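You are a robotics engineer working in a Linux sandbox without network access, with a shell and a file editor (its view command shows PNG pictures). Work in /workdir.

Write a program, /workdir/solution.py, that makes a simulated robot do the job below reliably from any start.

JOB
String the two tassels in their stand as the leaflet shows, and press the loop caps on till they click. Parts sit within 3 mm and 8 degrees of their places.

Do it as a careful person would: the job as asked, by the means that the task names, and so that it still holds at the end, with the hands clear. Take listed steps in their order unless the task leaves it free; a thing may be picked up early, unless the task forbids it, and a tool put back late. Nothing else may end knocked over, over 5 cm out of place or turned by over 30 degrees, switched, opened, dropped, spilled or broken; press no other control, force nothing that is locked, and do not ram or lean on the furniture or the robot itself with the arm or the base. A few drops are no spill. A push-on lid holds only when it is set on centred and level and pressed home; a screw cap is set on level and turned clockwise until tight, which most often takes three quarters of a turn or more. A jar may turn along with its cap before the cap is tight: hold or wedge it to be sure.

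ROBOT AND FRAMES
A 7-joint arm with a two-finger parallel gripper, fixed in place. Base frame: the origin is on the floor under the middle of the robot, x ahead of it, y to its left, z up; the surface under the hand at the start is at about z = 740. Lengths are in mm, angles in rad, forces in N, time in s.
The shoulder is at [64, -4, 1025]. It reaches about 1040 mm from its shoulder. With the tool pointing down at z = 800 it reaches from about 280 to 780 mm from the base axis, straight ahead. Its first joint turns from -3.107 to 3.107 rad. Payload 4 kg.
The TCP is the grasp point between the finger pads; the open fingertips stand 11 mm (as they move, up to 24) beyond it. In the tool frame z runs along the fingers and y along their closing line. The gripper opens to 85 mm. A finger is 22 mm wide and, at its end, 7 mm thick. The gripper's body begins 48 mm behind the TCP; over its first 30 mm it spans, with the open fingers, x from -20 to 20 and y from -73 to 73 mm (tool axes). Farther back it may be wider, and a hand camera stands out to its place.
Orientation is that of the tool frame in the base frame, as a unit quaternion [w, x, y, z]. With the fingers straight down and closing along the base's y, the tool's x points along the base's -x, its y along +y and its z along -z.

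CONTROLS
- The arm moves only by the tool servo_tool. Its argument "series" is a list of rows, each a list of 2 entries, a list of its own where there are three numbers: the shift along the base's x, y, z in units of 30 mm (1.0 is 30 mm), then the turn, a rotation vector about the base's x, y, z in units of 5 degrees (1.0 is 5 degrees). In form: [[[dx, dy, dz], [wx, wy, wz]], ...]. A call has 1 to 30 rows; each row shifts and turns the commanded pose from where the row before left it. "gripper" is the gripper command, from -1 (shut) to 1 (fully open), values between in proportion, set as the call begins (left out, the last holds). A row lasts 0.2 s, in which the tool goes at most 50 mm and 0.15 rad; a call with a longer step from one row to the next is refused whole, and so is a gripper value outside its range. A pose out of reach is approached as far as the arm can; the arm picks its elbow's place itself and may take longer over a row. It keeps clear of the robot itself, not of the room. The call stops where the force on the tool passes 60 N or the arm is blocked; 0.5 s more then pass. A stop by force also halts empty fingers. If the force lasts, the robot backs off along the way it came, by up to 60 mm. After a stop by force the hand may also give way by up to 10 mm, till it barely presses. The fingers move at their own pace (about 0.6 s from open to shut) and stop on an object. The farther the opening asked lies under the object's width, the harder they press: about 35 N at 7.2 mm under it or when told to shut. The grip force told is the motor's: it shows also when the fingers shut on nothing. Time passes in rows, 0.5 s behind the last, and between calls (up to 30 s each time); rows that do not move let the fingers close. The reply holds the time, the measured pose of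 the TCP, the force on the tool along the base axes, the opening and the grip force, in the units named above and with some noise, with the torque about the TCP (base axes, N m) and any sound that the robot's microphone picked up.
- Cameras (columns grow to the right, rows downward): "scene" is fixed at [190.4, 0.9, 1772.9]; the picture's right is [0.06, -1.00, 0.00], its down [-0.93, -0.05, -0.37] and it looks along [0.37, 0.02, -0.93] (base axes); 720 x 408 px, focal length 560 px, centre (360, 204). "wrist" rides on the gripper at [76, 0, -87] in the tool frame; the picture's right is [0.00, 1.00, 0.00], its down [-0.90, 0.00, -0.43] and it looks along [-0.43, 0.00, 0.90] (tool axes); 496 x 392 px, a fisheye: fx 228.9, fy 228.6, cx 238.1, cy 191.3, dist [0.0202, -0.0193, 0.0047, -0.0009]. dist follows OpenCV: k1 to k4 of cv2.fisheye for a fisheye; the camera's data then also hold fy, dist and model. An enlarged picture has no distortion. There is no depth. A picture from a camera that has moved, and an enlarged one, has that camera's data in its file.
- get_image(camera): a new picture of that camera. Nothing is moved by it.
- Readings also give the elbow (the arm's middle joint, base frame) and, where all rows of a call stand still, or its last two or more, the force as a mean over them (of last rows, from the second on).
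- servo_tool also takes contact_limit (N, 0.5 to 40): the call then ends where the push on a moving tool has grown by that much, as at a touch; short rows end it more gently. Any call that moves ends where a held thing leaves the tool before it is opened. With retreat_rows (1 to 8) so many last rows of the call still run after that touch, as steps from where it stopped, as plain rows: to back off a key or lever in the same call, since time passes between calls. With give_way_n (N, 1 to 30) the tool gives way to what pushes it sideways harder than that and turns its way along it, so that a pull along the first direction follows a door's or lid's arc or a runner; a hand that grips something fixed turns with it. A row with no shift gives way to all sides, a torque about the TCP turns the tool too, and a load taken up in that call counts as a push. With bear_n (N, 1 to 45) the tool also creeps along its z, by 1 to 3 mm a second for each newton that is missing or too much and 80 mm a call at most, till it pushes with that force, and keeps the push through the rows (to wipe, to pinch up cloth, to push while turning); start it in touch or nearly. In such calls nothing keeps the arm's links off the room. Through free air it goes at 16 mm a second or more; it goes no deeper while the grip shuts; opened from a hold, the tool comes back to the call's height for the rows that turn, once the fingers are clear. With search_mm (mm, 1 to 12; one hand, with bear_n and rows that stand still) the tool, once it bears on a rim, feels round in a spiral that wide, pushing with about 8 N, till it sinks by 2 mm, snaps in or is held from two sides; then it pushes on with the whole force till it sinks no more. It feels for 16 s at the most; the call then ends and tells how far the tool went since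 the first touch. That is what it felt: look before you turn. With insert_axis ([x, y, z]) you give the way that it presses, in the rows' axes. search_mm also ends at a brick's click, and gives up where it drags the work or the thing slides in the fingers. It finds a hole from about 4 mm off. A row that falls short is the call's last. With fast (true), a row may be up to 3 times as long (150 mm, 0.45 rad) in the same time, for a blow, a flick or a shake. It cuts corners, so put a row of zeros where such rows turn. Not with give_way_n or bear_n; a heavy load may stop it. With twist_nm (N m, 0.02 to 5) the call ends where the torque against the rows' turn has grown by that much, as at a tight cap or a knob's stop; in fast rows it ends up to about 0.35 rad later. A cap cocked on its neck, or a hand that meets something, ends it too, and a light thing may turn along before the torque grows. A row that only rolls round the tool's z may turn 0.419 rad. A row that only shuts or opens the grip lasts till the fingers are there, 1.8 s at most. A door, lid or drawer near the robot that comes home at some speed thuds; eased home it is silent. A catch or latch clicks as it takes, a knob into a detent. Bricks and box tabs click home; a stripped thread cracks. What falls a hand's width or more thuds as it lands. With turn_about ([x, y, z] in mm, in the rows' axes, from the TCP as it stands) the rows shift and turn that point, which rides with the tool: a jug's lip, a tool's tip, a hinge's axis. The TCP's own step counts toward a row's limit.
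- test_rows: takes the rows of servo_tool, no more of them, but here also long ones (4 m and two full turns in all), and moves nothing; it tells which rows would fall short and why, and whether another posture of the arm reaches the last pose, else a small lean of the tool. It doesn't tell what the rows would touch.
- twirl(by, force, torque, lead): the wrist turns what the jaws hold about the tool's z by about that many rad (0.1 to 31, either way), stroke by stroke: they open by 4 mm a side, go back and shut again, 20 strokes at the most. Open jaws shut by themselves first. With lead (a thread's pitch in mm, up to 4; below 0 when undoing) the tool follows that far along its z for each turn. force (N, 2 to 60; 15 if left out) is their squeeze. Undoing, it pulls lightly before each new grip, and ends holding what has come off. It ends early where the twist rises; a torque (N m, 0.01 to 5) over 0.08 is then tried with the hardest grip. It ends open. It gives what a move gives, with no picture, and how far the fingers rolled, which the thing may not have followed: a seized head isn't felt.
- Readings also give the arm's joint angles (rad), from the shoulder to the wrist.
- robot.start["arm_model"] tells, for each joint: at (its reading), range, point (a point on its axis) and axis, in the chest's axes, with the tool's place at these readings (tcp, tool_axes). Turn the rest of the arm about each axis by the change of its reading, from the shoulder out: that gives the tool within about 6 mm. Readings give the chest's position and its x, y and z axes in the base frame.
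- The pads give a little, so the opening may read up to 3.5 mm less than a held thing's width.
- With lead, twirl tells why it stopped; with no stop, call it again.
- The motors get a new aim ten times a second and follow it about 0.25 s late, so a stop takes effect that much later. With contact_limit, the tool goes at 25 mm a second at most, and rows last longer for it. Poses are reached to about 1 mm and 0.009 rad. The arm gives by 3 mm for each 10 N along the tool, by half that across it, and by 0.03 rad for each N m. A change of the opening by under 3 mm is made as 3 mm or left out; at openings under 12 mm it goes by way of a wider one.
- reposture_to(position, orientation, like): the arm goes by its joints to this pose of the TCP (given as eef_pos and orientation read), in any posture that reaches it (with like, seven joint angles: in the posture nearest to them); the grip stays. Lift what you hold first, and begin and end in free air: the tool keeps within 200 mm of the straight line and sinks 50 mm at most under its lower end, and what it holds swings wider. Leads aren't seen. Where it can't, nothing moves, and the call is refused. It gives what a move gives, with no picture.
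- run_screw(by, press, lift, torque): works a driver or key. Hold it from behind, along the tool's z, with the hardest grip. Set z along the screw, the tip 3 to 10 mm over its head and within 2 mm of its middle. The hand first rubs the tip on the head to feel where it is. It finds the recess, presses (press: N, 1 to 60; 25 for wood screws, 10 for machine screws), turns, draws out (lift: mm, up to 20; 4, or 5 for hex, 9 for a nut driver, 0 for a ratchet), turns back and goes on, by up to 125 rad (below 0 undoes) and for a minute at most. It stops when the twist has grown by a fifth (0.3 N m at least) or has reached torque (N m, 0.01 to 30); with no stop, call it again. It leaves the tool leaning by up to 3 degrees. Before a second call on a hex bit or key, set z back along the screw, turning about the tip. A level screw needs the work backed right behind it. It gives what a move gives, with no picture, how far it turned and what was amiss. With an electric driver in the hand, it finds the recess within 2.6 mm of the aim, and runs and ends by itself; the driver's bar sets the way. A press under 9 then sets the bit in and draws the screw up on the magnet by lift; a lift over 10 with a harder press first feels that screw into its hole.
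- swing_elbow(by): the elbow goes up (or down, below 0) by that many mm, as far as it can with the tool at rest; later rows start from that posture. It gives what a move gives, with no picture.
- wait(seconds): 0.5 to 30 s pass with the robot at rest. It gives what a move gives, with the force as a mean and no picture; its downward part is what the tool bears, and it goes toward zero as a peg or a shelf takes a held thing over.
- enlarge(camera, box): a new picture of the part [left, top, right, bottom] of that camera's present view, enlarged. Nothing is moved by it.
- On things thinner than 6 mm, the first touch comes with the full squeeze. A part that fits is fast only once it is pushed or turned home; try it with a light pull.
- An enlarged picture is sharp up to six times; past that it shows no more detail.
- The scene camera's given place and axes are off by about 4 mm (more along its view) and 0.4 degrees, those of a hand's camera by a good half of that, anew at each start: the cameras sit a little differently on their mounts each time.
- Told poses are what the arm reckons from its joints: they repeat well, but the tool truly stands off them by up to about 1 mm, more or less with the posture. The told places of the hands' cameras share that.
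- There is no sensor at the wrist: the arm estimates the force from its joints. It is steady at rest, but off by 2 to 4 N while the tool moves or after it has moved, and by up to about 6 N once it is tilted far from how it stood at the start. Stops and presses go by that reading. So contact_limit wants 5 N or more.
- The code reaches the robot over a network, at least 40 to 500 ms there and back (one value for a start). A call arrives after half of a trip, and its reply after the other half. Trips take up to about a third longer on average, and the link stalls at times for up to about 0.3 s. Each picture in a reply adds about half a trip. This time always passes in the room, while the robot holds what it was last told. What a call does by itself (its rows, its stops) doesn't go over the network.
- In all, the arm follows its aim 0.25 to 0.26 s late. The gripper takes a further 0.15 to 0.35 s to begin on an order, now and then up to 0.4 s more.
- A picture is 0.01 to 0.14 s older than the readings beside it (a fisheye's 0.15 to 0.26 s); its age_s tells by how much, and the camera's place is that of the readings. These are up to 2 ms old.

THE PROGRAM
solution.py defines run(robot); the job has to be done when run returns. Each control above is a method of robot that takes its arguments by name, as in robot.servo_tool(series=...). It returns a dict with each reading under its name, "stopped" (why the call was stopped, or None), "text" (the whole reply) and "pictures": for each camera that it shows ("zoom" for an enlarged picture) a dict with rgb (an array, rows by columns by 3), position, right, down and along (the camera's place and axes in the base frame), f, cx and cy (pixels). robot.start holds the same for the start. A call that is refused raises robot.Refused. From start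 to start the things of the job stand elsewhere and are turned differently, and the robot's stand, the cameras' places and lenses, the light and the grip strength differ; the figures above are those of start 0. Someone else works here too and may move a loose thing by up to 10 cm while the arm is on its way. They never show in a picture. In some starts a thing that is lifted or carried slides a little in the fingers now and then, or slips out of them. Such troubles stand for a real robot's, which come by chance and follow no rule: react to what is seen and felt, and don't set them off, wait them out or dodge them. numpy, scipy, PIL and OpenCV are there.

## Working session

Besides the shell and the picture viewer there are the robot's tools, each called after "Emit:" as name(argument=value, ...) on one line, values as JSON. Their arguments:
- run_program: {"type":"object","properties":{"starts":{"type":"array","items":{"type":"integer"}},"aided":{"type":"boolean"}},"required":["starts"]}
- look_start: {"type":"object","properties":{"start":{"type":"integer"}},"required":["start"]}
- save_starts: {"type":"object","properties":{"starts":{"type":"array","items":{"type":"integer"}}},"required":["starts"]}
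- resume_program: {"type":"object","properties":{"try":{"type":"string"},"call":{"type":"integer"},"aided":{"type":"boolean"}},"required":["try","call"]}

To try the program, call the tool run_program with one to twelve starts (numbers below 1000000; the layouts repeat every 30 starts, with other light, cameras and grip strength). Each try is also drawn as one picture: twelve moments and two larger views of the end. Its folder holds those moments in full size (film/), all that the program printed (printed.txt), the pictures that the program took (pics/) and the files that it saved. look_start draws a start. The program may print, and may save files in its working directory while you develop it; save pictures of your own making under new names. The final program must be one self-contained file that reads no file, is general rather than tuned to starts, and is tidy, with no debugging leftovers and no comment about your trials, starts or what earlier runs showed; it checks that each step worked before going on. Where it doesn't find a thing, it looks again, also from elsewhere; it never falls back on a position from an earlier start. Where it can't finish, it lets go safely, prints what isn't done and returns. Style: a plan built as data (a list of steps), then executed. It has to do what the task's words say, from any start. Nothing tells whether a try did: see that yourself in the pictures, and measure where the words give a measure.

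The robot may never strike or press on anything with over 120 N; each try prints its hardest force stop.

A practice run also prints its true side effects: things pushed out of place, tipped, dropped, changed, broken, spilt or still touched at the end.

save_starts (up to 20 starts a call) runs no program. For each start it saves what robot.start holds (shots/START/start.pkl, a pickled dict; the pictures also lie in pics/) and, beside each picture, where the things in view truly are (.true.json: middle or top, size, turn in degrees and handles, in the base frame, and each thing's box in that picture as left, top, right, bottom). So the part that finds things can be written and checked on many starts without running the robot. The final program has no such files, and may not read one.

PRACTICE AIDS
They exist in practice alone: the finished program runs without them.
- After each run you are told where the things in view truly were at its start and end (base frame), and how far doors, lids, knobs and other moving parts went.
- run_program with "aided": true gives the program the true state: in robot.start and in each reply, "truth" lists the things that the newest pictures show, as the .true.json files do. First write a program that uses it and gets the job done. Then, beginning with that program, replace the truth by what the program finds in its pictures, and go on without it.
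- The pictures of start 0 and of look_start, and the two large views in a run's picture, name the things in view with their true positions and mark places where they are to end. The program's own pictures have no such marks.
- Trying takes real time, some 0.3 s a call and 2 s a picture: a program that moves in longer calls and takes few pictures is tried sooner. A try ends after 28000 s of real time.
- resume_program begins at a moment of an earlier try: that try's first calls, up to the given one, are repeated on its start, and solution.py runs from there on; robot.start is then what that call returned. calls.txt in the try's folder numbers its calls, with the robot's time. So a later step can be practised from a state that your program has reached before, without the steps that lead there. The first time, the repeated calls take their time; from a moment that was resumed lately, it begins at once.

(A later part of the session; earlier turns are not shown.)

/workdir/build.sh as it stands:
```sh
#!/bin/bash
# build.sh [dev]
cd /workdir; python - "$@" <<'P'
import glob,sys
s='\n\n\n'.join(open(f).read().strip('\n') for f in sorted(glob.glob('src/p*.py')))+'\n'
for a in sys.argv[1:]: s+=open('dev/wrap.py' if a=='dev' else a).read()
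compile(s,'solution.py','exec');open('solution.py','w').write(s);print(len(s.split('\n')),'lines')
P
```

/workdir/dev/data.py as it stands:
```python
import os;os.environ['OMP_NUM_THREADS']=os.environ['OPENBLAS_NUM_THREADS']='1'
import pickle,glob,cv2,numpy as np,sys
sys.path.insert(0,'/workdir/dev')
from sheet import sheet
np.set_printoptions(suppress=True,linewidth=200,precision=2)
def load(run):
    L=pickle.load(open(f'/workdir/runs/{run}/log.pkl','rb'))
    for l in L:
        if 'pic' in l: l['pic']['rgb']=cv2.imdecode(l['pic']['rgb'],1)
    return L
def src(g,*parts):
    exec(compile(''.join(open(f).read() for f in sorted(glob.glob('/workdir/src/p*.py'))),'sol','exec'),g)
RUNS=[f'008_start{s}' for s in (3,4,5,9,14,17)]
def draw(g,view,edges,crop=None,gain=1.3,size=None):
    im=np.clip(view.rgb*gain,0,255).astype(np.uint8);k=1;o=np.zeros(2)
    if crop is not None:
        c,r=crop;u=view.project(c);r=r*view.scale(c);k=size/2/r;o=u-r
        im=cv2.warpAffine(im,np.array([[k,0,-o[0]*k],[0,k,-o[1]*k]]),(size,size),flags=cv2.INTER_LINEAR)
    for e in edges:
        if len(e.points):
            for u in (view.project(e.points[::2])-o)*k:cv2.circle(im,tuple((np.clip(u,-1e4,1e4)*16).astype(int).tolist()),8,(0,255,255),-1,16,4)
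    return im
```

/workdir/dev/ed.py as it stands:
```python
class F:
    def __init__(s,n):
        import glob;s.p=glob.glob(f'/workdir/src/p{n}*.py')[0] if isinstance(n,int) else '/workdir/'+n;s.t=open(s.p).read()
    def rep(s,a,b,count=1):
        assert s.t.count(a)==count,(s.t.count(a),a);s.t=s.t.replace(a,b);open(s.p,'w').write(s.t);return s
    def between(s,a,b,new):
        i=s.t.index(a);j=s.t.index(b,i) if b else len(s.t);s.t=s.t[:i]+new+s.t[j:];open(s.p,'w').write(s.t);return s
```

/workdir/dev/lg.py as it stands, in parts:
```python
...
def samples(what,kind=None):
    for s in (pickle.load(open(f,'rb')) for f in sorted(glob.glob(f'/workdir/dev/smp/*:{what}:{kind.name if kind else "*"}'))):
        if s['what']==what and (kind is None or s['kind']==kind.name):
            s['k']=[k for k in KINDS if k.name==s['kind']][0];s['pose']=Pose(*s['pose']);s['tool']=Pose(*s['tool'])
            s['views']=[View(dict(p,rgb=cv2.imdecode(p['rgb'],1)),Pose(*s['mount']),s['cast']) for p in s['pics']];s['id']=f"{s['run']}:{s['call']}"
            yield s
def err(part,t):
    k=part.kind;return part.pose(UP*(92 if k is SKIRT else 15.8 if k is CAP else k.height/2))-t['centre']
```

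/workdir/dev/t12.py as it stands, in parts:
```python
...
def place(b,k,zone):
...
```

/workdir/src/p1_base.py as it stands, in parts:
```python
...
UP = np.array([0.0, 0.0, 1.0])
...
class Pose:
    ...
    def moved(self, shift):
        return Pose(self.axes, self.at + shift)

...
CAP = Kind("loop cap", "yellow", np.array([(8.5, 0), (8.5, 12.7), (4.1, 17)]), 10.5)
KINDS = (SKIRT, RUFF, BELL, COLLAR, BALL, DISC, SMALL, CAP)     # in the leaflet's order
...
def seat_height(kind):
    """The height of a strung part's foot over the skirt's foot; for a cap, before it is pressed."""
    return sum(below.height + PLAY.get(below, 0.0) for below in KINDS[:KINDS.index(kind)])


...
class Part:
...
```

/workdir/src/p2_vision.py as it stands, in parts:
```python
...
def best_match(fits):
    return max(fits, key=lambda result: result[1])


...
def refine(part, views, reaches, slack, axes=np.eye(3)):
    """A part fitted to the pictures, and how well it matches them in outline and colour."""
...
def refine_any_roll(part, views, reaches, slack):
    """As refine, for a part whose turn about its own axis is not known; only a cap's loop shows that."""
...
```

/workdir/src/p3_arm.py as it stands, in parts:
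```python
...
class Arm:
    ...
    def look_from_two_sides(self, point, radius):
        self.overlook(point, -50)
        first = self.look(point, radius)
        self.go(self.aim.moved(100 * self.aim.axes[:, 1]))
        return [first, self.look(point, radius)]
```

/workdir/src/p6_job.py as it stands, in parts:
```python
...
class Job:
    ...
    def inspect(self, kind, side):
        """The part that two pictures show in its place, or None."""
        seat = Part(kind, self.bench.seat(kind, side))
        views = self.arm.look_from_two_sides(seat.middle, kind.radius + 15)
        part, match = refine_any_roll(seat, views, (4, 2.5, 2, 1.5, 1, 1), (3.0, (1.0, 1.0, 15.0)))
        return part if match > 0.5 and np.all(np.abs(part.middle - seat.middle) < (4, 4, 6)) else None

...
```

```bash
cd /workdir/dev && python - <<'E'
from ed import F
F(6).between("    def inspect(self","    def loop_twist",'''    def inspect(self, kind, side):
        """The part that two pictures show in its place, or None."""
        seat = Part(kind, self.bench.seat(kind, side))
        views = self.arm.look_from_two_sides(seat.middle, kind.radius + 15)
        part, match = best_match(refine_any_roll(Part(kind, seat.pose.moved(shift)), views, (4, 2.5, 2, 1.5, 1, 1),
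                                                 (3.0, (1.0, 1.0, 15.0))) for shift in (0.0, self.offsets[side]))
        if match < 0.5 or np.any(np.abs(part.middle - seat.middle - self.offsets[side]) > (4, 4, 6)):
            return None
        self.offsets[side] = part.middle - seat.middle
        return part

    def confirm(self, step):
        """Counts a part to its tassel if it is seen in its place."""
        if self.inspect(step.kind, step.side) is None:
            return False
        self.bench.tassels[step.side].append(Part(step.kind, self.bench.seat(step.kind, step.side)))
        return True

''').rep('''        self.attempt = 0        # how often the present step has been tried before
''','''        self.attempt = 0        # how often the present step has been tried before
        self.offsets = np.zeros((2, 3))     # how far off its reckoned place each tassel was last seen
''')
E
cd ..; ./build.sh dev; grep -c 'inspect ok' runs/021*/trace.txt | tr '\n' ' '; grep -h 'inspect' runs/0{17,21}*/trace.txt | awk '{print $3,$NF}' | sort | uniq -c | awk '{printf "%s:%s(%s) ",$2,$3,$1}'
```

```text
1772 lines
runs/021_start40/trace.txt:20 runs/021_start61/trace.txt:24 runs/021_start63/trace.txt:20 runs/021_start64/trace.txt:20 runs/021_start65/trace.txt:20 runs/021_start66/trace.txt:20 runs/021_start67/trace.txt:20 runs/021_start68/trace.txt:20 runs/021_start69/trace.txt:20 runs/021_start70/trace.txt:20 runs/021_start71/trace.txt:20 runs/021_start72/trace.txt:20 NONE:0.06(2) NONE:0.07(2) NONE:0.08(1) NONE:0.09(1) NONE:0.12(1) NONE:0.13(1) NONE:0.18(1) NONE:0.19(1) NONE:0.2(1) NONE:0.22(2) NONE:0.23(4) NONE:0.24(5) NONE:0.28(1) NONE:0.29(5) NONE:0.3(6) NONE:0.31(1) NONE:0.43(1) NONE:0.52(1) NONE:0.57(1) ok:0.58(1) ok:0.61(1) ok:0.62(1) ok:0.65(1) ok:0.66(1) ok:0.67(1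) ok:0.7(1) ok:0.73(3) ok:0.74(2) ok:0.75(3) ok:0.76(2) ok:0.77(2) ok:0.78(1) ok:0.79(5) ok:0.8(7) ok:0.81(14) ok:0.82(10) ok:0.83(20) ok:0.84(21) ok:0.85(19) ok:0.86(25) ok:0.87(23) ok:0.88(13) ok:0.89(10) ok:0.9(11) ok:0.91(18) ok:0.92(22) ok:0.93(16) ok:0.94(43) ok:0.95(27) ok:0.96(13) ok:0.97(36) ok:0.98(1) ok:0.99(4) ok:1.0(78) 
```

```bash
cd /workdir/dev && cat > t24.py <<'E'
from lg import *
for k in KINDS[int(sys.argv[1]):-1:2]:
    nx=KINDS[KINDS.index(k)+1];R=[];P=[]
    for n,s in enumerate(samples('inspect',k)):
        t=s['truth']
        if t is None or np.abs(err(Part(k,s['pose']),t)).max()>6 or s['run']<'014' or (nx is CAP and n%2): continue
        seat=Part(nx,s['pose'].moved(UP*(seat_height(nx)-seat_height(k))))
        p,m=refine_any_roll(seat,s['views'],(4,2.5,2,1.5,1,1),(3.,(1.,1.,15.)));ok=np.all(np.abs(p.middle-seat.middle)<(4,4,6))
        R.append((m*ok,m));P.append(refine(Part(k,s['pose']),s['views'],(4,2.5,2,1.5,1,1),(3.,(1.,1.,15.)))[1])
    R=np.array(R);print(nx.name,'absent',len(R),np.sort(R[:,0])[-4:],np.sort(R[:,1])[-3:],'|',k.name,'present',np.sort(P)[:4])
E
timeout 550 python t24.py 0 > /tmp/a.txt & timeout 550 python t24.py 1; wait; cat /tmp/a.txt
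```

```text
bell mould absent 90 [0. 0. 0. 0.] [0. 0. 0.] | ruff present [0.83 0.9  0.93 0.95]
ball mould absent 87 [0.19 0.19 0.19 0.2 ] [0.19 0.19 0.2 ] | collar present [0.94 0.94 0.94 0.94]
small bead absent 84 [0. 0. 0. 0.] [0. 0. 0.] | disc bead present [0.96 1.   1.   1.  ]
ruff absent 90 [0.06 0.06 0.06 0.06] [0.06 0.06 0.06] | tassel skirt present [0.74 0.74 0.75 0.76]
collar absent 88 [0. 0. 0. 0.] [0. 0. 0.] | bell mould present [0.62 0.7  0.73 0.73]
disc bead absent 84 [0. 0. 0. 0.] [0. 0. 0.] | ball mould present [0.77 0.84 0.84 0.86]
loop cap absent 42 [0.07 0.07 0.07 0.08] [0.08 0.08 0.08] | small bead present [0.91 0.95 0.97 0.99]
```

```bash
cd /workdir/dev && python - <<'E'
from ed import F
F(6).rep("        if match < 0.5 or np.any(","        if match < 0.4 or np.any(")
E
cd ..; ./build.sh dev; df -h /workdir | tail -1; du -sh runs
```

```text
1772 lines
/dev/vda        252G   12G   71G  14% /
7.5G	runs
```

Emit:
run_program(starts=[73,74,75,76,77,78,79,90,91,92,93,94], aided=true)

```text
start 73: the program ran to its end; ended at 1160 s after 958 calls; force stops 0; side effects: none; picture: runs/022_start73/film.png
truly, at the start (base frame, mm): tassel skirt middle [645.0, 496.0, 841.0], turned -48.0 degrees; ruff middle [664.0, 46.0, 755.0], turned -12.0 degrees; bell mould middle [678.0, 301.0, 763.0], turned -44.0 degrees; collar middle [491.0, 412.0, 753.0], turned 11.0 degrees; ball mould middle [678.0, 229.0, 762.0], turned -136.0 degrees; disc bead middle [491.0, 514.0, 753.0], turned -52.0 degrees; small bead middle [607.0, 272.0, 757.0], turned -76.0 degrees; tassel skirt middle [709.0, -148.0, 841.0], turned -41.0 degrees; ruff middle [619.0, -222.0, 755.0], turned -134.0 degrees; bell mould middle [542.0, -198.0, 763.0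], turned -106.0 degrees; collar middle [374.0, -160.0, 744.0], turned 123.0 degrees; ball mould middle [481.0, -91.0, 762.0], turned -45.0 degrees; disc bead middle [619.0, -52.0, 753.0], turned 37.0 degrees; small bead middle [697.0, -234.0, 757.0], turned 3.0 degrees; loop cap middle [405.0, 326.0, 748.0], turned -78.0 degrees; loop cap middle [723.0, 7.0, 757.0], turned -157.0 degrees
truly, at the end (base frame, mm): tassel skirt middle [523.0, 19.0, 861.0], turned -34.0 degrees; ruff middle [523.0, 149.0, 847.0], turned 15.0 degrees; bell mould middle [523.0, 150.0, 868.0], turned -126.0 degrees; collar middle [523.0, 149.0, 887.0], turned -20.0 degrees; ball mould middle [523.0, 150.0, 905.0], turned -55.0 degrees; disc bead middle [523.0, 20.0, 923.0], turned 175.0 degrees; small bead middle [523.0, 150.0, 936.0], turned -89.0 degrees; tassel skirt middle [523.0, 150.0, 861.0], turned -56.0 degrees; ruff middle [523.0, 20.0, 847.0], turned -132.0 degrees; bell mould middle [523.0, 20.0, 868.0], turned -81.0 degrees; collar middle [523.0, 19.0, 887.0], turned 79.0 degrees; ball mould middle [523.0, 19.0, 905.0], turned -47.0 degrees; disc bead middle [524.0, 150.0, 923.0], turned -43.0 degrees; small bead middle [523.0, 19.0, 936.0], turned 23.0 degrees; loop cap middle [523.0, 150.0, 961.0], turned 90.0 degrees; loop cap middle [523.0, 20.0, 961.0], turned 90.0 degrees
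Both tassels are strung, and both caps have clicked.

start 74: the program ran to its end; ended at 1157 s after 926 calls; force stops 0; side effects: none; picture: runs/022_start74/film.png
truly, at the start (base frame, mm): tassel skirt middle [692.0, -595.0, 841.0], turned 94.0 degrees; ruff middle [489.0, -498.0, 755.0], turned 174.0 degrees; bell mould middle [555.0, -656.0, 763.0], turned -67.0 degrees; collar middle [575.0, -479.0, 753.0], turned -162.0 degrees; ball mould middle [653.0, -661.0, 762.0], turned -2.0 degrees; disc bead middle [444.0, -584.0, 753.0], turned -46.0 degrees; small bead middle [411.0, -535.0, 757.0], turned 75.0 degrees; tassel skirt middle [148.0, -319.0, 832.0], turned -25.0 degrees; ruff middle [-127.0, -559.0, 755.0], turned 70.0 degrees; bell mould middle [59.0, -615.0, 763.0], turned 79.0 degrees; collar middle [-55.0, -296.0, 744.0], turned -73.0 degrees; ball mould middle [-66.0, -667.0, 762.0], turned 50.0 degrees; disc bead middle [253.0, -614.0, 753.0], turned 46.0 degrees; small bead middle [93.0, -254.0, 748.0], turned 149.0 degrees; loop cap middle [418.0, -376.0, 748.0], turned -76.0 degrees; loop cap middle [320.0, -645.0, 757.0], turned -177.0 degrees
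truly, at the end (base frame, mm): tassel skirt middle [219.0, -475.0, 861.0], turned 113.0 degrees; ruff middle [348.0, -475.0, 847.0], turned 163.0 degrees; bell mould middle [349.0, -474.0, 868.0], turned -74.0 degrees; collar middle [348.0, -475.0, 887.0], turned -174.0 degrees; ball mould middle [348.0, -474.0, 905.0], turned -12.0 degrees; disc bead middle [348.0, -475.0, 923.0], turned 18.0 degrees; small bead middle [348.0, -474.0, 936.0], turned 74.0 degrees; tassel skirt middle [348.0, -474.0, 861.0], turned -41.0 degrees; ruff middle [218.0, -475.0, 847.0], turned 110.0 degrees; bell mould middle [219.0, -475.0, 868.0], turned 102.0 degrees; collar middle [219.0, -475.0, 887.0], turned 37.0 degrees; ball mould middle [219.0, -475.0, 905.0], turned 78.0 degrees; disc bead middle [218.0, -475.0, 923.0], turned -35.0 degrees; small bead middle [219.0, -475.0, 936.0], turned -110.0 degrees; loop cap middle [348.0, -474.0, 961.0], turned 0.0 degrees; loop cap middle [219.0, -475.0, 961.0], turned 0.0 degrees
Both tassels are strung, and both caps have clicked.

start 75: the program ran to its end; ended at 1223 s after 961 calls; force stops 0; side effects: none; picture: runs/022_start75/film.png
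truly, at the start (base frame, mm): tassel skirt middle [567.0, 401.0, 841.0], turned -70.0 degrees; ruff middle [427.0, 579.0, 746.0], turned -72.0 degrees; bell mould middle [491.0, 473.0, 763.0], turned 71.0 degrees; collar middle [638.0, 485.0, 753.0], turned 108.0 degrees; ball mould middle [650.0, 334.0, 762.0], turned -98.0 degrees; disc bead middle [578.0, 311.0, 753.0], turned 26.0 degrees; small bead middle [732.0, 343.0, 757.0], turned -9.0 degrees; tassel skirt middle [695.0, -242.0, 841.0], turned -125.0 degrees; ruff middle [687.0, 101.0, 755.0], turned -142.0 degrees; bell mould middle [722.0, -148.0, 763.0], turned 76.0 degrees; collar middle [472.0, -286.0, 753.0], turned -112.0 degrees; ball mould middle [673.0, -26.0, 762.0], turned 115.0 degrees; disc bead middle [473.0, -145.0, 753.0], turned 82.0 degrees; small bead middle [725.0, -69.0, 757.0], turned 100.0 degrees; loop cap middle [637.0, 420.0, 757.0], turned -93.0 degrees; loop cap middle [454.0, -77.0, 757.0], turned -81.0 degrees
truly, at the end (base frame, mm): tassel skirt middle [524.0, 199.0, 861.0], turned -41.0 degrees; ruff middle [522.0, 70.0, 847.0], turned -151.0 degrees; bell mould middle [525.0, 199.0, 868.0], turned 51.0 degrees; collar middle [525.0, 199.0, 887.0], turned 88.0 degrees; ball mould middle [525.0, 198.0, 905.0], turned -100.0 degrees; disc bead middle [525.0, 198.0, 923.0], turned 105.0 degrees; small bead middle [525.0, 199.0, 936.0], turned -10.0 degrees; tassel skirt middle [523.0, 69.0, 861.0], turned 6.0 degrees; ruff middle [524.0, 199.0, 847.0], turned -162.0 degrees; bell mould middle [523.0, 70.0, 868.0], turned 78.0 degrees; collar middle [522.0, 70.0, 887.0], turned -64.0 degrees; ball mould middle [522.0, 70.0, 905.0], turned 125.0 degrees; disc bead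 middle [523.0, 69.0, 923.0], turned 152.0 degrees; small bead middle [523.0, 70.0, 936.0], turned 92.0 degrees; loop cap middle [524.0, 199.0, 961.0], turned 90.0 degrees; loop cap middle [523.0, 70.0, 961.0], turned 90.0 degrees
Both tassels are strung, and both caps have clicked.

start 76: the program ran to its end; ended at 1110 s after 945 calls; force stops 0; side effects: none; picture: runs/022_start76/film.png
truly, at the start (base frame, mm): tassel skirt middle [751.0, 242.0, 841.0], turned 122.0 degrees; ruff middle [533.0, 320.0, 755.0], turned 105.0 degrees; bell mould middle [490.0, 500.0, 761.0], turned -44.0 degrees; collar middle [681.0, 232.0, 753.0], turned -31.0 degrees; ball mould middle [727.0, 348.0, 762.0], turned -117.0 degrees; disc bead middle [606.0, 438.0, 753.0], turned 107.0 degrees; small bead middle [417.0, 316.0, 748.0], turned -18.0 degrees; tassel skirt middle [739.0, 47.0, 841.0], turned -77.0 degrees; ruff middle [440.0, 241.0, 746.0], turned -26.0 degrees; bell mould middle [734.0, -106.0, 763.0], turned -99.0 degrees; collar middle [554.0, -166.0, 753.0], turned -49.0 degrees; ball mould middle [668.0, -68.0, 762.0], turned 151.0 degrees; disc bead middle [369.0, -184.0, 744.0], turned -80.0 degrees; small bead middle [608.0, -82.0, 757.0], turned 127.0 degrees; loop cap middle [702.0, 401.0, 757.0], turned -161.0 degrees; loop cap middle [678.0, -304.0, 757.0], turned 113.0 degrees
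truly, at the end (base frame, mm): tassel skirt middle [574.0, 19.0, 861.0], turned -170.0 degrees; ruff middle [573.0, 19.0, 847.0], turned 76.0 degrees; bell mould middle [573.0, 19.0, 868.0], turned -35.0 degrees; collar middle [573.0, 149.0, 887.0], turned 40.0 degrees; ball mould middle [574.0, 19.0, 905.0], turned 164.0 degrees; disc bead middle [573.0, 149.0, 923.0], turned 93.0 degrees; small bead middle [574.0, 19.0, 936.0], turned -59.0 degrees; tassel skirt middle [573.0, 149.0, 861.0], turned -53.0 degrees; ruff middle [573.0, 148.0, 847.0], turned 5.0 degrees; bell mould middle [573.0, 149.0, 868.0], turned -78.0 degrees; collar middle [573.0, 19.0, 887.0], turned -32.0 degrees; ball mould middle [572.0, 149.0, 905.0], turned 86.0 degrees; disc bead middle [573.0, 19.0, 923.0], turned -110.0 degrees; small bead middle [573.0, 149.0, 936.0], turned 94.0 degrees; loop cap middle [573.0, 149.0, 961.0], turned 90.0 degrees; loop cap middle [574.0, 20.0, 961.0], turned 90.0 degrees
Both tassels are strung, and both caps have clicked.

start 77: the program ran to its end; ended at 1357 s after 1135 calls; force stops 0; side effects: none; picture: runs/022_start77/film.png
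truly, at the start (base frame, mm): tassel skirt middle [689.0, 253.0, 841.0], turned 89.0 degrees; ruff middle [541.0, 195.0, 755.0], turned 31.0 degrees; bell mould middle [420.0, 60.0, 755.0], turned 134.0 degrees; collar middle [743.0, -45.0, 753.0], turned 4.0 degrees; ball mould middle [675.0, 181.0, 762.0], turned 61.0 degrees; disc bead middle [737.0, 27.0, 753.0], turned -130.0 degrees; small bead middle [698.0, 132.0, 757.0], turned -12.0 degrees; tassel skirt middle [748.0, -281.0, 841.0], turned 113.0 degrees; ruff middle [683.0, -561.0, 755.0], turned -74.0 degrees; bell mould middle [422.0, -470.0, 755.0], turned -130.0 degrees; collar middle [727.0, -495.0, 753.0], turned -162.0 degrees; ball mould middle [658.0, -408.0, 762.0], turned -25.0 degrees; disc bead middle [730.0, -186.0, 753.0], turned -14.0 degrees; small bead middle [637.0, -496.0, 757.0], turned 88.0 degrees; loop cap middle [496.0, -56.0, 757.0], turned -111.0 degrees; loop cap middle [487.0, -320.0, 749.0], turned 123.0 degrees
truly, at the end (base frame, mm): tassel skirt middle [574.0, -101.0, 861.0], turned 12.0 degrees; ruff middle [574.0, -101.0, 847.0], turned -6.0 degrees; bell mould middle [575.0, -101.0, 868.0], turned 171.0 degrees; collar middle [574.0, -100.0, 887.0], turned -11.0 degrees; ball mould middle [574.0, -101.0, 905.0], turned -52.0 degrees; disc bead middle [574.0, -231.0, 923.0], turned -160.0 degrees; small bead middle [574.0, -101.0, 936.0], turned -34.0 degrees; tassel skirt middle [575.0, -231.0, 861.0], turned -154.0 degrees; ruff middle [575.0, -230.0, 847.0], turned -55.0 degrees; bell mould middle [574.0, -231.0, 868.0], turned -96.0 degrees; collar middle [575.0, -231.0, 887.0], turned 121.0 degrees; ball mould middle [574.0, -231.0, 905.0], turned -15.0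 degrees; disc bead middle [575.0, -101.0, 923.0], turned -14.0 degrees; small bead middle [574.0, -231.0, 936.0], turned 99.0 degrees; loop cap middle [575.0, -231.0, 961.0], turned -90.0 degrees; loop cap middle [574.0, -100.0, 961.0], turned 90.0 degrees
stand a skirt in the left socket: a move was cut short (stopped in row 5: the held thing left the tool; the commanded pose is now the measured one)
stand a skirt in the right socket: a move was cut short (stopped in row 5: the held thing left the tool; the commanded pose is now the measured one)
string the right collar: a move was cut short (stopped in row 21: the held thing left the tool; the commanded pose is now the measured one)
set the left loop cap on: a move was cut short (stopped in row 19: the held thing left the tool; the commanded pose is now the measured one)
Both tassels are strung, and both caps have clicked.

start 78: the program ran to its end; ended at 1151 s after 939 calls; force stops 0; side effects: none; picture: runs/022_start78/film.png
truly, at the start (base frame, mm): tassel skirt middle [634.0, 507.0, 841.0], turned -15.0 degrees; ruff middle [317.0, 288.0, 746.0], turned 30.0 degrees; bell mould middle [722.0, 358.0, 763.0], turned -163.0 degrees; collar middle [461.0, 237.0, 753.0], turned -100.0 degrees; ball mould middle [592.0, -61.0, 762.0], turned -51.0 degrees; disc bead middle [704.0, 474.0, 753.0], turned -3.0 degrees; small bead middle [716.0, 208.0, 757.0], turned -95.0 degrees; tassel skirt middle [715.0, -14.0, 841.0], turned -7.0 degrees; ruff middle [638.0, -127.0, 755.0], turned -20.0 degrees; bell mould middle [721.0, -196.0, 763.0], turned 105.0 degrees; collar middle [645.0, -258.0, 753.0], turned 146.0 degrees; ball mould middle [662.0, 221.0, 762.0], turned 85.0 degrees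; disc bead middle [422.0, -115.0, 744.0], turned 34.0 degrees; small bead middle [666.0, -68.0, 757.0], turned -64.0 degrees; loop cap middle [477.0, 492.0, 757.0], turned -148.0 degrees; loop cap middle [714.0, 139.0, 757.0], turned -7.0 degrees
truly, at the end (base frame, mm): tassel skirt middle [524.0, 19.0, 861.0], turned -3.0 degrees; ruff middle [524.0, 148.0, 847.0], turned 60.0 degrees; bell mould middle [524.0, 148.0, 868.0], turned -173.0 degrees; collar middle [524.0, 148.0, 887.0], turned -83.0 degrees; ball mould middle [524.0, 19.0, 905.0], turned -131.0 degrees; disc bead middle [524.0, 19.0, 923.0], turned 59.0 degrees; small bead middle [524.0, 148.0, 936.0], turned -163.0 degrees; tassel skirt middle [524.0, 148.0, 861.0], turned -35.0 degrees; ruff middle [524.0, 19.0, 847.0], turned -69.0 degrees; bell mould middle [524.0, 19.0, 868.0], turned 94.0 degrees; collar middle [524.0, 19.0, 887.0], turned -157.0 degrees; ball mould middle [523.0, 149.0, 905.0], turned 104.0 degrees; disc bead middle [524.0, 148.0, 923.0], turned 73.0 degrees; small bead middle [524.0, 19.0, 936.0], turned -53.0 degrees; loop cap middle [524.0, 19.0, 961.0], turned 90.0 degrees; loop cap middle [524.0, 149.0, 961.0], turned 89.0 degrees
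Both tassels are strung, and both caps have clicked.

start 79: the program ran to its end; ended at 1174 s after 947 calls; force stops 0; side effects: none; picture: runs/022_start79/film.png
truly, at the start (base frame, mm): tassel skirt middle [652.0, 451.0, 841.0], turned -37.0 degrees; ruff middle [509.0, 402.0, 755.0], turned 107.0 degrees; bell mould middle [641.0, 350.0, 763.0], turned 11.0 degrees; collar middle [535.0, 478.0, 753.0], turned 85.0 degrees; ball mould middle [705.0, 76.0, 762.0], turned 154.0 degrees; disc bead middle [720.0, 462.0, 753.0], turned 4.0 degrees; small bead middle [486.0, 510.0, 757.0], turned 31.0 degrees; tassel skirt middle [674.0, -164.0, 841.0], turned -126.0 degrees; ruff middle [706.0, -247.0, 755.0], turned -20.0 degrees; bell mould middle [350.0, -197.0, 755.0], turned 144.0 degrees; collar middle [541.0, -280.0, 753.0], turned 60.0 degrees; ball mould middle [515.0, -117.0, 762.0], turned -62.0 degrees; disc bead middle [699.0, -59.0, 753.0], turned 98.0 degrees; small bead middle [490.0, -329.0, 757.0], turned 156.0 degrees; loop cap middle [408.0, 346.0, 748.0], turned -33.0 degrees; loop cap middle [432.0, -118.0, 748.0], turned 83.0 degrees
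truly, at the end (base frame, mm): tassel skirt middle [523.0, 150.0, 861.0], turned -11.0 degrees; ruff middle [523.0, 150.0, 847.0], turned 88.0 degrees; bell mould middle [523.0, 150.0, 868.0], turned 2.0 degrees; collar middle [523.0, 150.0, 887.0], turned 54.0 degrees; ball mould middle [523.0, 150.0, 905.0], turned -116.0 degrees; disc bead middle [525.0, 19.0, 923.0], turned -29.0 degrees; small bead middle [523.0, 150.0, 936.0], turned 0.0 degrees; tassel skirt middle [525.0, 19.0, 861.0], turned -60.0 degrees; ruff middle [525.0, 20.0, 847.0], turned -21.0 degrees; bell mould middle [524.0, 19.0, 868.0], turned 132.0 degrees; collar middle [524.0, 19.0, 887.0], turned 110.0 degrees; ball mould middle [525.0, 19.0, 905.0], turned -49.0 degrees; disc bead middle [523.0, 150.0, 923.0], turned 110.0 degrees; small bead middle [524.0, 18.0, 936.0], turned -165.0 degrees; loop cap middle [523.0, 150.0, 961.0], turned 90.0 degrees; loop cap middle [525.0, 19.0, 961.0], turned 90.0 degrees
Both tassels are strung, and both caps have clicked.

start 90: the program ran to its end; ended at 1284 s after 954 calls; force stops 0; side effects: none; picture: runs/022_start90/film.png
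truly, at the start (base frame, mm): tassel skirt middle [686.0, 401.0, 841.0], turned 144.0 degrees; ruff middle [381.0, 112.0, 746.0], turned 17.0 degrees; bell mould middle [390.0, 248.0, 755.0], turned 59.0 degrees; collar middle [572.0, 325.0, 753.0], turned 143.0 degrees; ball mould middle [603.0, -138.0, 762.0], turned 32.0 degrees; disc bead middle [587.0, 142.0, 753.0], turned -63.0 degrees; small bead middle [668.0, 148.0, 757.0], turned 77.0 degrees; tassel skirt middle [720.0, -155.0, 841.0], turned 10.0 degrees; ruff middle [512.0, -311.0, 755.0], turned 162.0 degrees; bell mould middle [672.0, -336.0, 763.0], turned 110.0 degrees; collar middle [630.0, -218.0, 753.0], turned 151.0 degrees; ball mould middle [693.0, 47.0, 762.0], turned -108.0 degrees; disc bead middle [708.0, -16.0, 753.0], turned 12.0 degrees; small bead middle [436.0, -153.0, 748.0], turned 81.0 degrees; loop cap middle [505.0, 222.0, 757.0], turned 13.0 degrees; loop cap middle [723.0, -242.0, 757.0], turned 40.0 degrees
truly, at the end (base frame, mm): tassel skirt middle [524.0, -80.0, 861.0], turned 151.0 degrees; ruff middle [523.0, 49.0, 847.0], turned 98.0 degrees; bell mould middle [523.0, 48.0, 868.0], turned 78.0 degrees; collar middle [523.0, 48.0, 887.0], turned 132.0 degrees; ball mould middle [524.0, -79.0, 905.0], turned -79.0 degrees; disc bead middle [523.0, 48.0, 923.0], turned -13.0 degrees; small bead middle [522.0, 48.0, 936.0], turned 68.0 degrees; tassel skirt middle [523.0, 48.0, 861.0], turned 82.0 degrees; ruff middle [524.0, -80.0, 847.0], turned 162.0 degrees; bell mould middle [525.0, -80.0, 868.0], turned 110.0 degrees; collar middle [524.0, -79.0, 887.0], turned 170.0 degrees; ball mould middle [523.0, 49.0, 905.0], turned -109.0 degrees; disc bead middle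 [524.0, -80.0, 923.0], turned 0.0 degrees; small bead middle [524.0, -80.0, 936.0], turned 15.0 degrees; loop cap middle [523.0, 48.0, 961.0], turned -90.0 degrees; loop cap middle [524.0, -79.0, 961.0], turned 90.0 degrees
Both tassels are strung, and both caps have clicked.

start 91: the program ran to its end; ended at 1652 s after 1321 calls; force stops 0; side effects: none; picture: runs/022_start91/film.png
truly, at the start (base frame, mm): tassel skirt middle [705.0, 313.0, 841.0], turned -80.0 degrees; ruff middle [708.0, 79.0, 755.0], turned 155.0 degrees; bell mould middle [528.0, 135.0, 763.0], turned 28.0 degrees; collar middle [570.0, 307.0, 753.0], turned -108.0 degrees; ball mould middle [458.0, 145.0, 753.0], turned -22.0 degrees; disc bead middle [434.0, 68.0, 744.0], turned -73.0 degrees; small bead middle [484.0, 230.0, 750.0], turned -75.0 degrees; tassel skirt middle [719.0, -183.0, 841.0], turned 41.0 degrees; ruff middle [493.0, -261.0, 754.0], turned 29.0 degrees; bell mould middle [362.0, -289.0, 755.0], turned -117.0 degrees; collar middle [590.0, -345.0, 753.0], turned -28.0 degrees; ball mould middle [614.0, -469.0, 762.0], turned -3.0 degrees; disc bead middle [708.0, -404.0, 753.0], turned -109.0 degrees; small bead middle [703.0, -324.0, 757.0], turned -24.0 degrees; loop cap middle [636.0, 80.0, 757.0], turned 107.0 degrees; loop cap middle [644.0, -197.0, 757.0], turned 117.0 degrees
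truly, at the end (base frame, mm): ruff middle [572.0, -1.0, 847.0], turned 145.0 degrees; bell mould middle [574.0, -130.0, 868.0], turned -153.0 degrees; collar middle [572.0, -1.0, 887.0], turned -142.0 degrees; ball mould middle [573.0, -2.0, 905.0], turned -100.0 degrees; disc bead middle [573.0, -1.0, 923.0], turned -34.0 degrees; small bead middle [573.0, -1.0, 936.0], turned -160.0 degrees; tassel skirt middle [573.0, -1.0, 861.0], turned 98.0 degrees; ruff middle [574.0, -130.0, 847.0], turned -172.0 degrees; bell mould middle [573.0, -1.0, 868.0], turned -126.0 degrees; collar middle [574.0, -130.0, 887.0], turned -10.0 degrees; ball mould middle [573.0, -129.0, 905.0], turned 25.0 degrees; disc bead middle [574.0, -129.0, 923.0], turned -83.0 degrees; small bead middle [573.0, -130.0, 936.0], turned -3.0 degrees; loop cap middle [573.0, -2.0, 961.0], turned -90.0 degrees; loop cap middle [573.0, -129.0, 961.0], turned 90.0 degrees; tassel stand middle [574.0, -66.0, 768.0], turned -90.0 degrees
stand a skirt in the right socket: a move was cut short (stopped in row 6: the held thing left the tool; the commanded pose is now the measured one)
string the left bell mould: a move was cut short (stopped in row 12: the held thing left the tool; the commanded pose is now the measured one)
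string the right bell mould: no bell mould is within the hand's reach
string the right bell mould: a move was cut short (stopped in row 6: the held thing left the tool; the commanded pose is now the measured one)
string the right small bead: the small bead caught on its way in
string the right small bead: the small bead has turned in the fingers
Both tassels are strung, and both caps have clicked.

start 92: the program ran to its end; ended at 1108 s after 964 calls; force stops 0; side effects: none; picture: runs/022_start92/film.png
truly, at the start (base frame, mm): tassel skirt middle [669.0, 359.0, 841.0], turned 146.0 degrees; ruff middle [563.0, 519.0, 755.0], turned 109.0 degrees; bell mould middle [681.0, 259.0, 763.0], turned -152.0 degrees; collar middle [504.0, 374.0, 753.0], turned -51.0 degrees; ball mould middle [695.0, 536.0, 762.0], turned -57.0 degrees; disc bead middle [398.0, 313.0, 744.0], turned -49.0 degrees; small bead middle [392.0, 360.0, 748.0], turned -132.0 degrees; tassel skirt middle [652.0, -2.0, 841.0], turned -136.0 degrees; ruff middle [470.0, -69.0, 755.0], turned 153.0 degrees; bell mould middle [686.0, 86.0, 763.0], turned -71.0 degrees; collar middle [458.0, 8.0, 753.0], turned 179.0 degrees; ball mould middle [404.0, -16.0, 753.0], turned -96.0 degrees; disc bead middle [621.0, -74.0, 753.0], turned 150.0 degrees; small bead middle [555.0, 7.0, 757.0], turned -73.0 degrees; loop cap middle [559.0, 597.0, 757.0], turned -106.0 degrees; loop cap middle [566.0, -39.0, 757.0], turned -112.0 degrees
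truly, at the end (base frame, mm): tassel skirt middle [523.0, 248.0, 861.0], turned -176.0 degrees; ruff middle [524.0, 248.0, 847.0], turned 94.0 degrees; bell mould middle [523.0, 249.0, 868.0], turned 147.0 degrees; collar middle [524.0, 249.0, 887.0], turned -37.0 degrees; ball mould middle [524.0, 119.0, 905.0], turned -81.0 degrees; disc bead middle [524.0, 248.0, 923.0], turned -89.0 degrees; small bead middle [524.0, 249.0, 936.0], turned -152.0 degrees; tassel skirt middle [524.0, 119.0, 861.0], turned -69.0 degrees; ruff middle [524.0, 119.0, 847.0], turned 113.0 degrees; bell mould middle [525.0, 119.0, 868.0], turned -58.0 degrees; collar middle [525.0, 118.0, 887.0], turned 139.0 degrees; ball mould middle [523.0, 248.0, 905.0], turned -136.0 degrees; disc bead middle [524.0, 119.0, 923.0], turned 169.0 degrees; small bead middle [525.0, 119.0, 936.0], turned -100.0 degrees; loop cap middle [524.0, 119.0, 961.0], turned 90.0 degrees; loop cap middle [523.0, 249.0, 961.0], turned 90.0 degrees
stand a skirt in the right socket: the tassel skirt caught on its way in
Both tassels are strung, and both caps have clicked.

start 93: the program ran to its end; ended at 1279 s after 936 calls; force stops 0; side effects: none; picture: runs/022_start93/film.png
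truly, at the start (base frame, mm): tassel skirt middle [693.0, 327.0, 841.0], turned 171.0 degrees; ruff middle [438.0, 167.0, 746.0], turned -155.0 degrees; bell mould middle [510.0, 345.0, 763.0], turned -15.0 degrees; collar middle [693.0, 173.0, 753.0], turned 129.0 degrees; ball mould middle [777.0, 342.0, 762.0], turned 80.0 degrees; disc bead middle [730.0, 79.0, 753.0], turned -95.0 degrees; small bead middle [546.0, 452.0, 757.0], turned 104.0 degrees; tassel skirt middle [666.0, -247.0, 841.0], turned -166.0 degrees; ruff middle [666.0, -382.0, 755.0], turned 139.0 degrees; bell mould middle [486.0, -128.0, 760.0], turned -102.0 degrees; collar middle [416.0, -409.0, 744.0], turned -18.0 degrees; ball mould middle [695.0, -89.0, 762.0], turned 142.0 degrees; disc bead middle [677.0, -171.0, 753.0], turned -9.0 degrees; small bead middle [784.0, -187.0, 757.0], turned 64.0 degrees; loop cap middle [587.0, 391.0, 757.0], turned 137.0 degrees; loop cap middle [735.0, -177.0, 757.0], turned -18.0 degrees
truly, at the end (base frame, mm): tassel skirt middle [574.0, 98.0, 861.0], turned -165.0 degrees; ruff middle [574.0, 98.0, 847.0], turned -115.0 degrees; bell mould middle [574.0, -29.0, 868.0], turned -50.0 degrees; collar middle [574.0, 99.0, 887.0], turned 48.0 degrees; ball mould middle [574.0, -30.0, 905.0], turned 49.0 degrees; disc bead middle [573.0, 98.0, 923.0], turned -100.0 degrees; small bead middle [573.0, -29.0, 936.0], turned 63.0 degrees; tassel skirt middle [574.0, -30.0, 861.0], turned -100.0 degrees; ruff middle [574.0, -30.0, 847.0], turned 170.0 degrees; bell mould middle [574.0, 98.0, 868.0], turned 83.0 degrees; collar middle [574.0, -30.0, 887.0], turned 33.0 degrees; ball mould middle [574.0, 99.0, 905.0], turned 85.0 degrees; disc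 bead middle [574.0, -30.0, 923.0], turned -1.0 degrees; small bead middle [574.0, 98.0, 936.0], turned 97.0 degrees; loop cap middle [574.0, 99.0, 961.0], turned 90.0 degrees; loop cap middle [574.0, -29.0, 961.0], turned 90.0 degrees
string the right collar: the collar has left the fingers
Both tassels are strung, and both caps have clicked.

start 94: the program ran to its end; ended at 1498 s after 1064 calls; force stops 0; side effects: none; picture: runs/022_start94/film.png
truly, at the start (base frame, mm): tassel skirt middle [490.0, 384.0, 841.0], turned -69.0 degrees; ruff middle [655.0, 350.0, 755.0], turned 117.0 degrees; bell mould middle [561.0, 520.0, 763.0], turned -121.0 degrees; collar middle [375.0, 394.0, 744.0], turned -139.0 degrees; ball mould middle [677.0, 444.0, 762.0], turned -15.0 degrees; disc bead middle [399.0, 341.0, 744.0], turned 56.0 degrees; small bead middle [507.0, 604.0, 757.0], turned 159.0 degrees; tassel skirt middle [630.0, -94.0, 841.0], turned -81.0 degrees; ruff middle [560.0, -234.0, 755.0], turned 54.0 degrees; bell mould middle [720.0, -120.0, 763.0], turned -29.0 degrees; collar middle [704.0, 53.0, 753.0], turned -97.0 degrees; ball mould middle [386.0, -20.0, 755.0], turned -141.0 degrees; disc bead middle [463.0, -124.0, 753.0], turned -173.0 degrees; small bead middle [694.0, -28.0, 757.0], turned 47.0 degrees; loop cap middle [500.0, 462.0, 757.0], turned 164.0 degrees; loop cap middle [682.0, 108.0, 757.0], turned 21.0 degrees
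truly, at the end (base frame, mm): tassel skirt middle [523.0, 248.0, 861.0], turned -125.0 degrees; ruff middle [524.0, 249.0, 847.0], turned 48.0 degrees; bell mould middle [523.0, 249.0, 868.0], turned -141.0 degrees; collar middle [524.0, 248.0, 887.0], turned -151.0 degrees; ball mould middle [523.0, 249.0, 905.0], turned -23.0 degrees; disc bead middle [523.0, 248.0, 923.0], turned 35.0 degrees; small bead middle [524.0, 118.0, 936.0], turned 120.0 degrees; tassel skirt middle [524.0, 119.0, 861.0], turned -9.0 degrees; ruff middle [524.0, 119.0, 847.0], turned 74.0 degrees; bell mould middle [524.0, 118.0, 868.0], turned -24.0 degrees; collar middle [524.0, 118.0, 887.0], turned -78.0 degrees; ball mould middle [525.0, 119.0, 905.0], turned -91.0 degrees; disc bead middle [524.0, 119.0, 923.0], turned 177.0 degrees; small bead middle [523.0, 248.0, 936.0], turned 78.0 degrees; loop cap middle [524.0, 119.0, 961.0], turned 90.0 degrees; loop cap middle [523.0, 249.0, 961.0], turned 90.0 degrees
string the right collar: a move was cut short (stopped in row 17: the held thing left the tool; the commanded pose is now the measured one)
string the right collar: a move was cut short (stopped in row 5: the held thing left the tool; the commanded pose is now the measured one)
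string the right ball mould: a move was cut short (stopped in row 21: the held thing left the tool; the commanded pose is now the measured one)
Both tassels are strung, and both caps have clicked.
```

```bash
cd /workdir; wc -l src/*.py; cat build.sh; ls runs | tail -15
```

```text
  253 src/p1_base.py
  428 src/p2_vision.py
  245 src/p3_arm.py
  151 src/p4_bench.py
  198 src/p5_planner.py
  419 src/p6_job.py
 1694 total
#!/bin/bash
# build.sh [dev]
cd /workdir; python - "$@" <<'P'
import glob,sys
s='\n\n\n'.join(open(f).read().strip('\n') for f in sorted(glob.glob('src/p*.py')))+'\n'
for a in sys.argv[1:]: s+=open('dev/wrap.py' if a=='dev' else a).read()
compile(s,'solution.py','exec');open('solution.py','w').write(s);print(len(s.split('\n')),'lines')
P
021_start70
021_start71
021_start72
022_start73
022_start74
022_start75
022_start76
022_start77
022_start78
022_start79
022_start90
022_start91
022_start92
022_start93
022_start94
```

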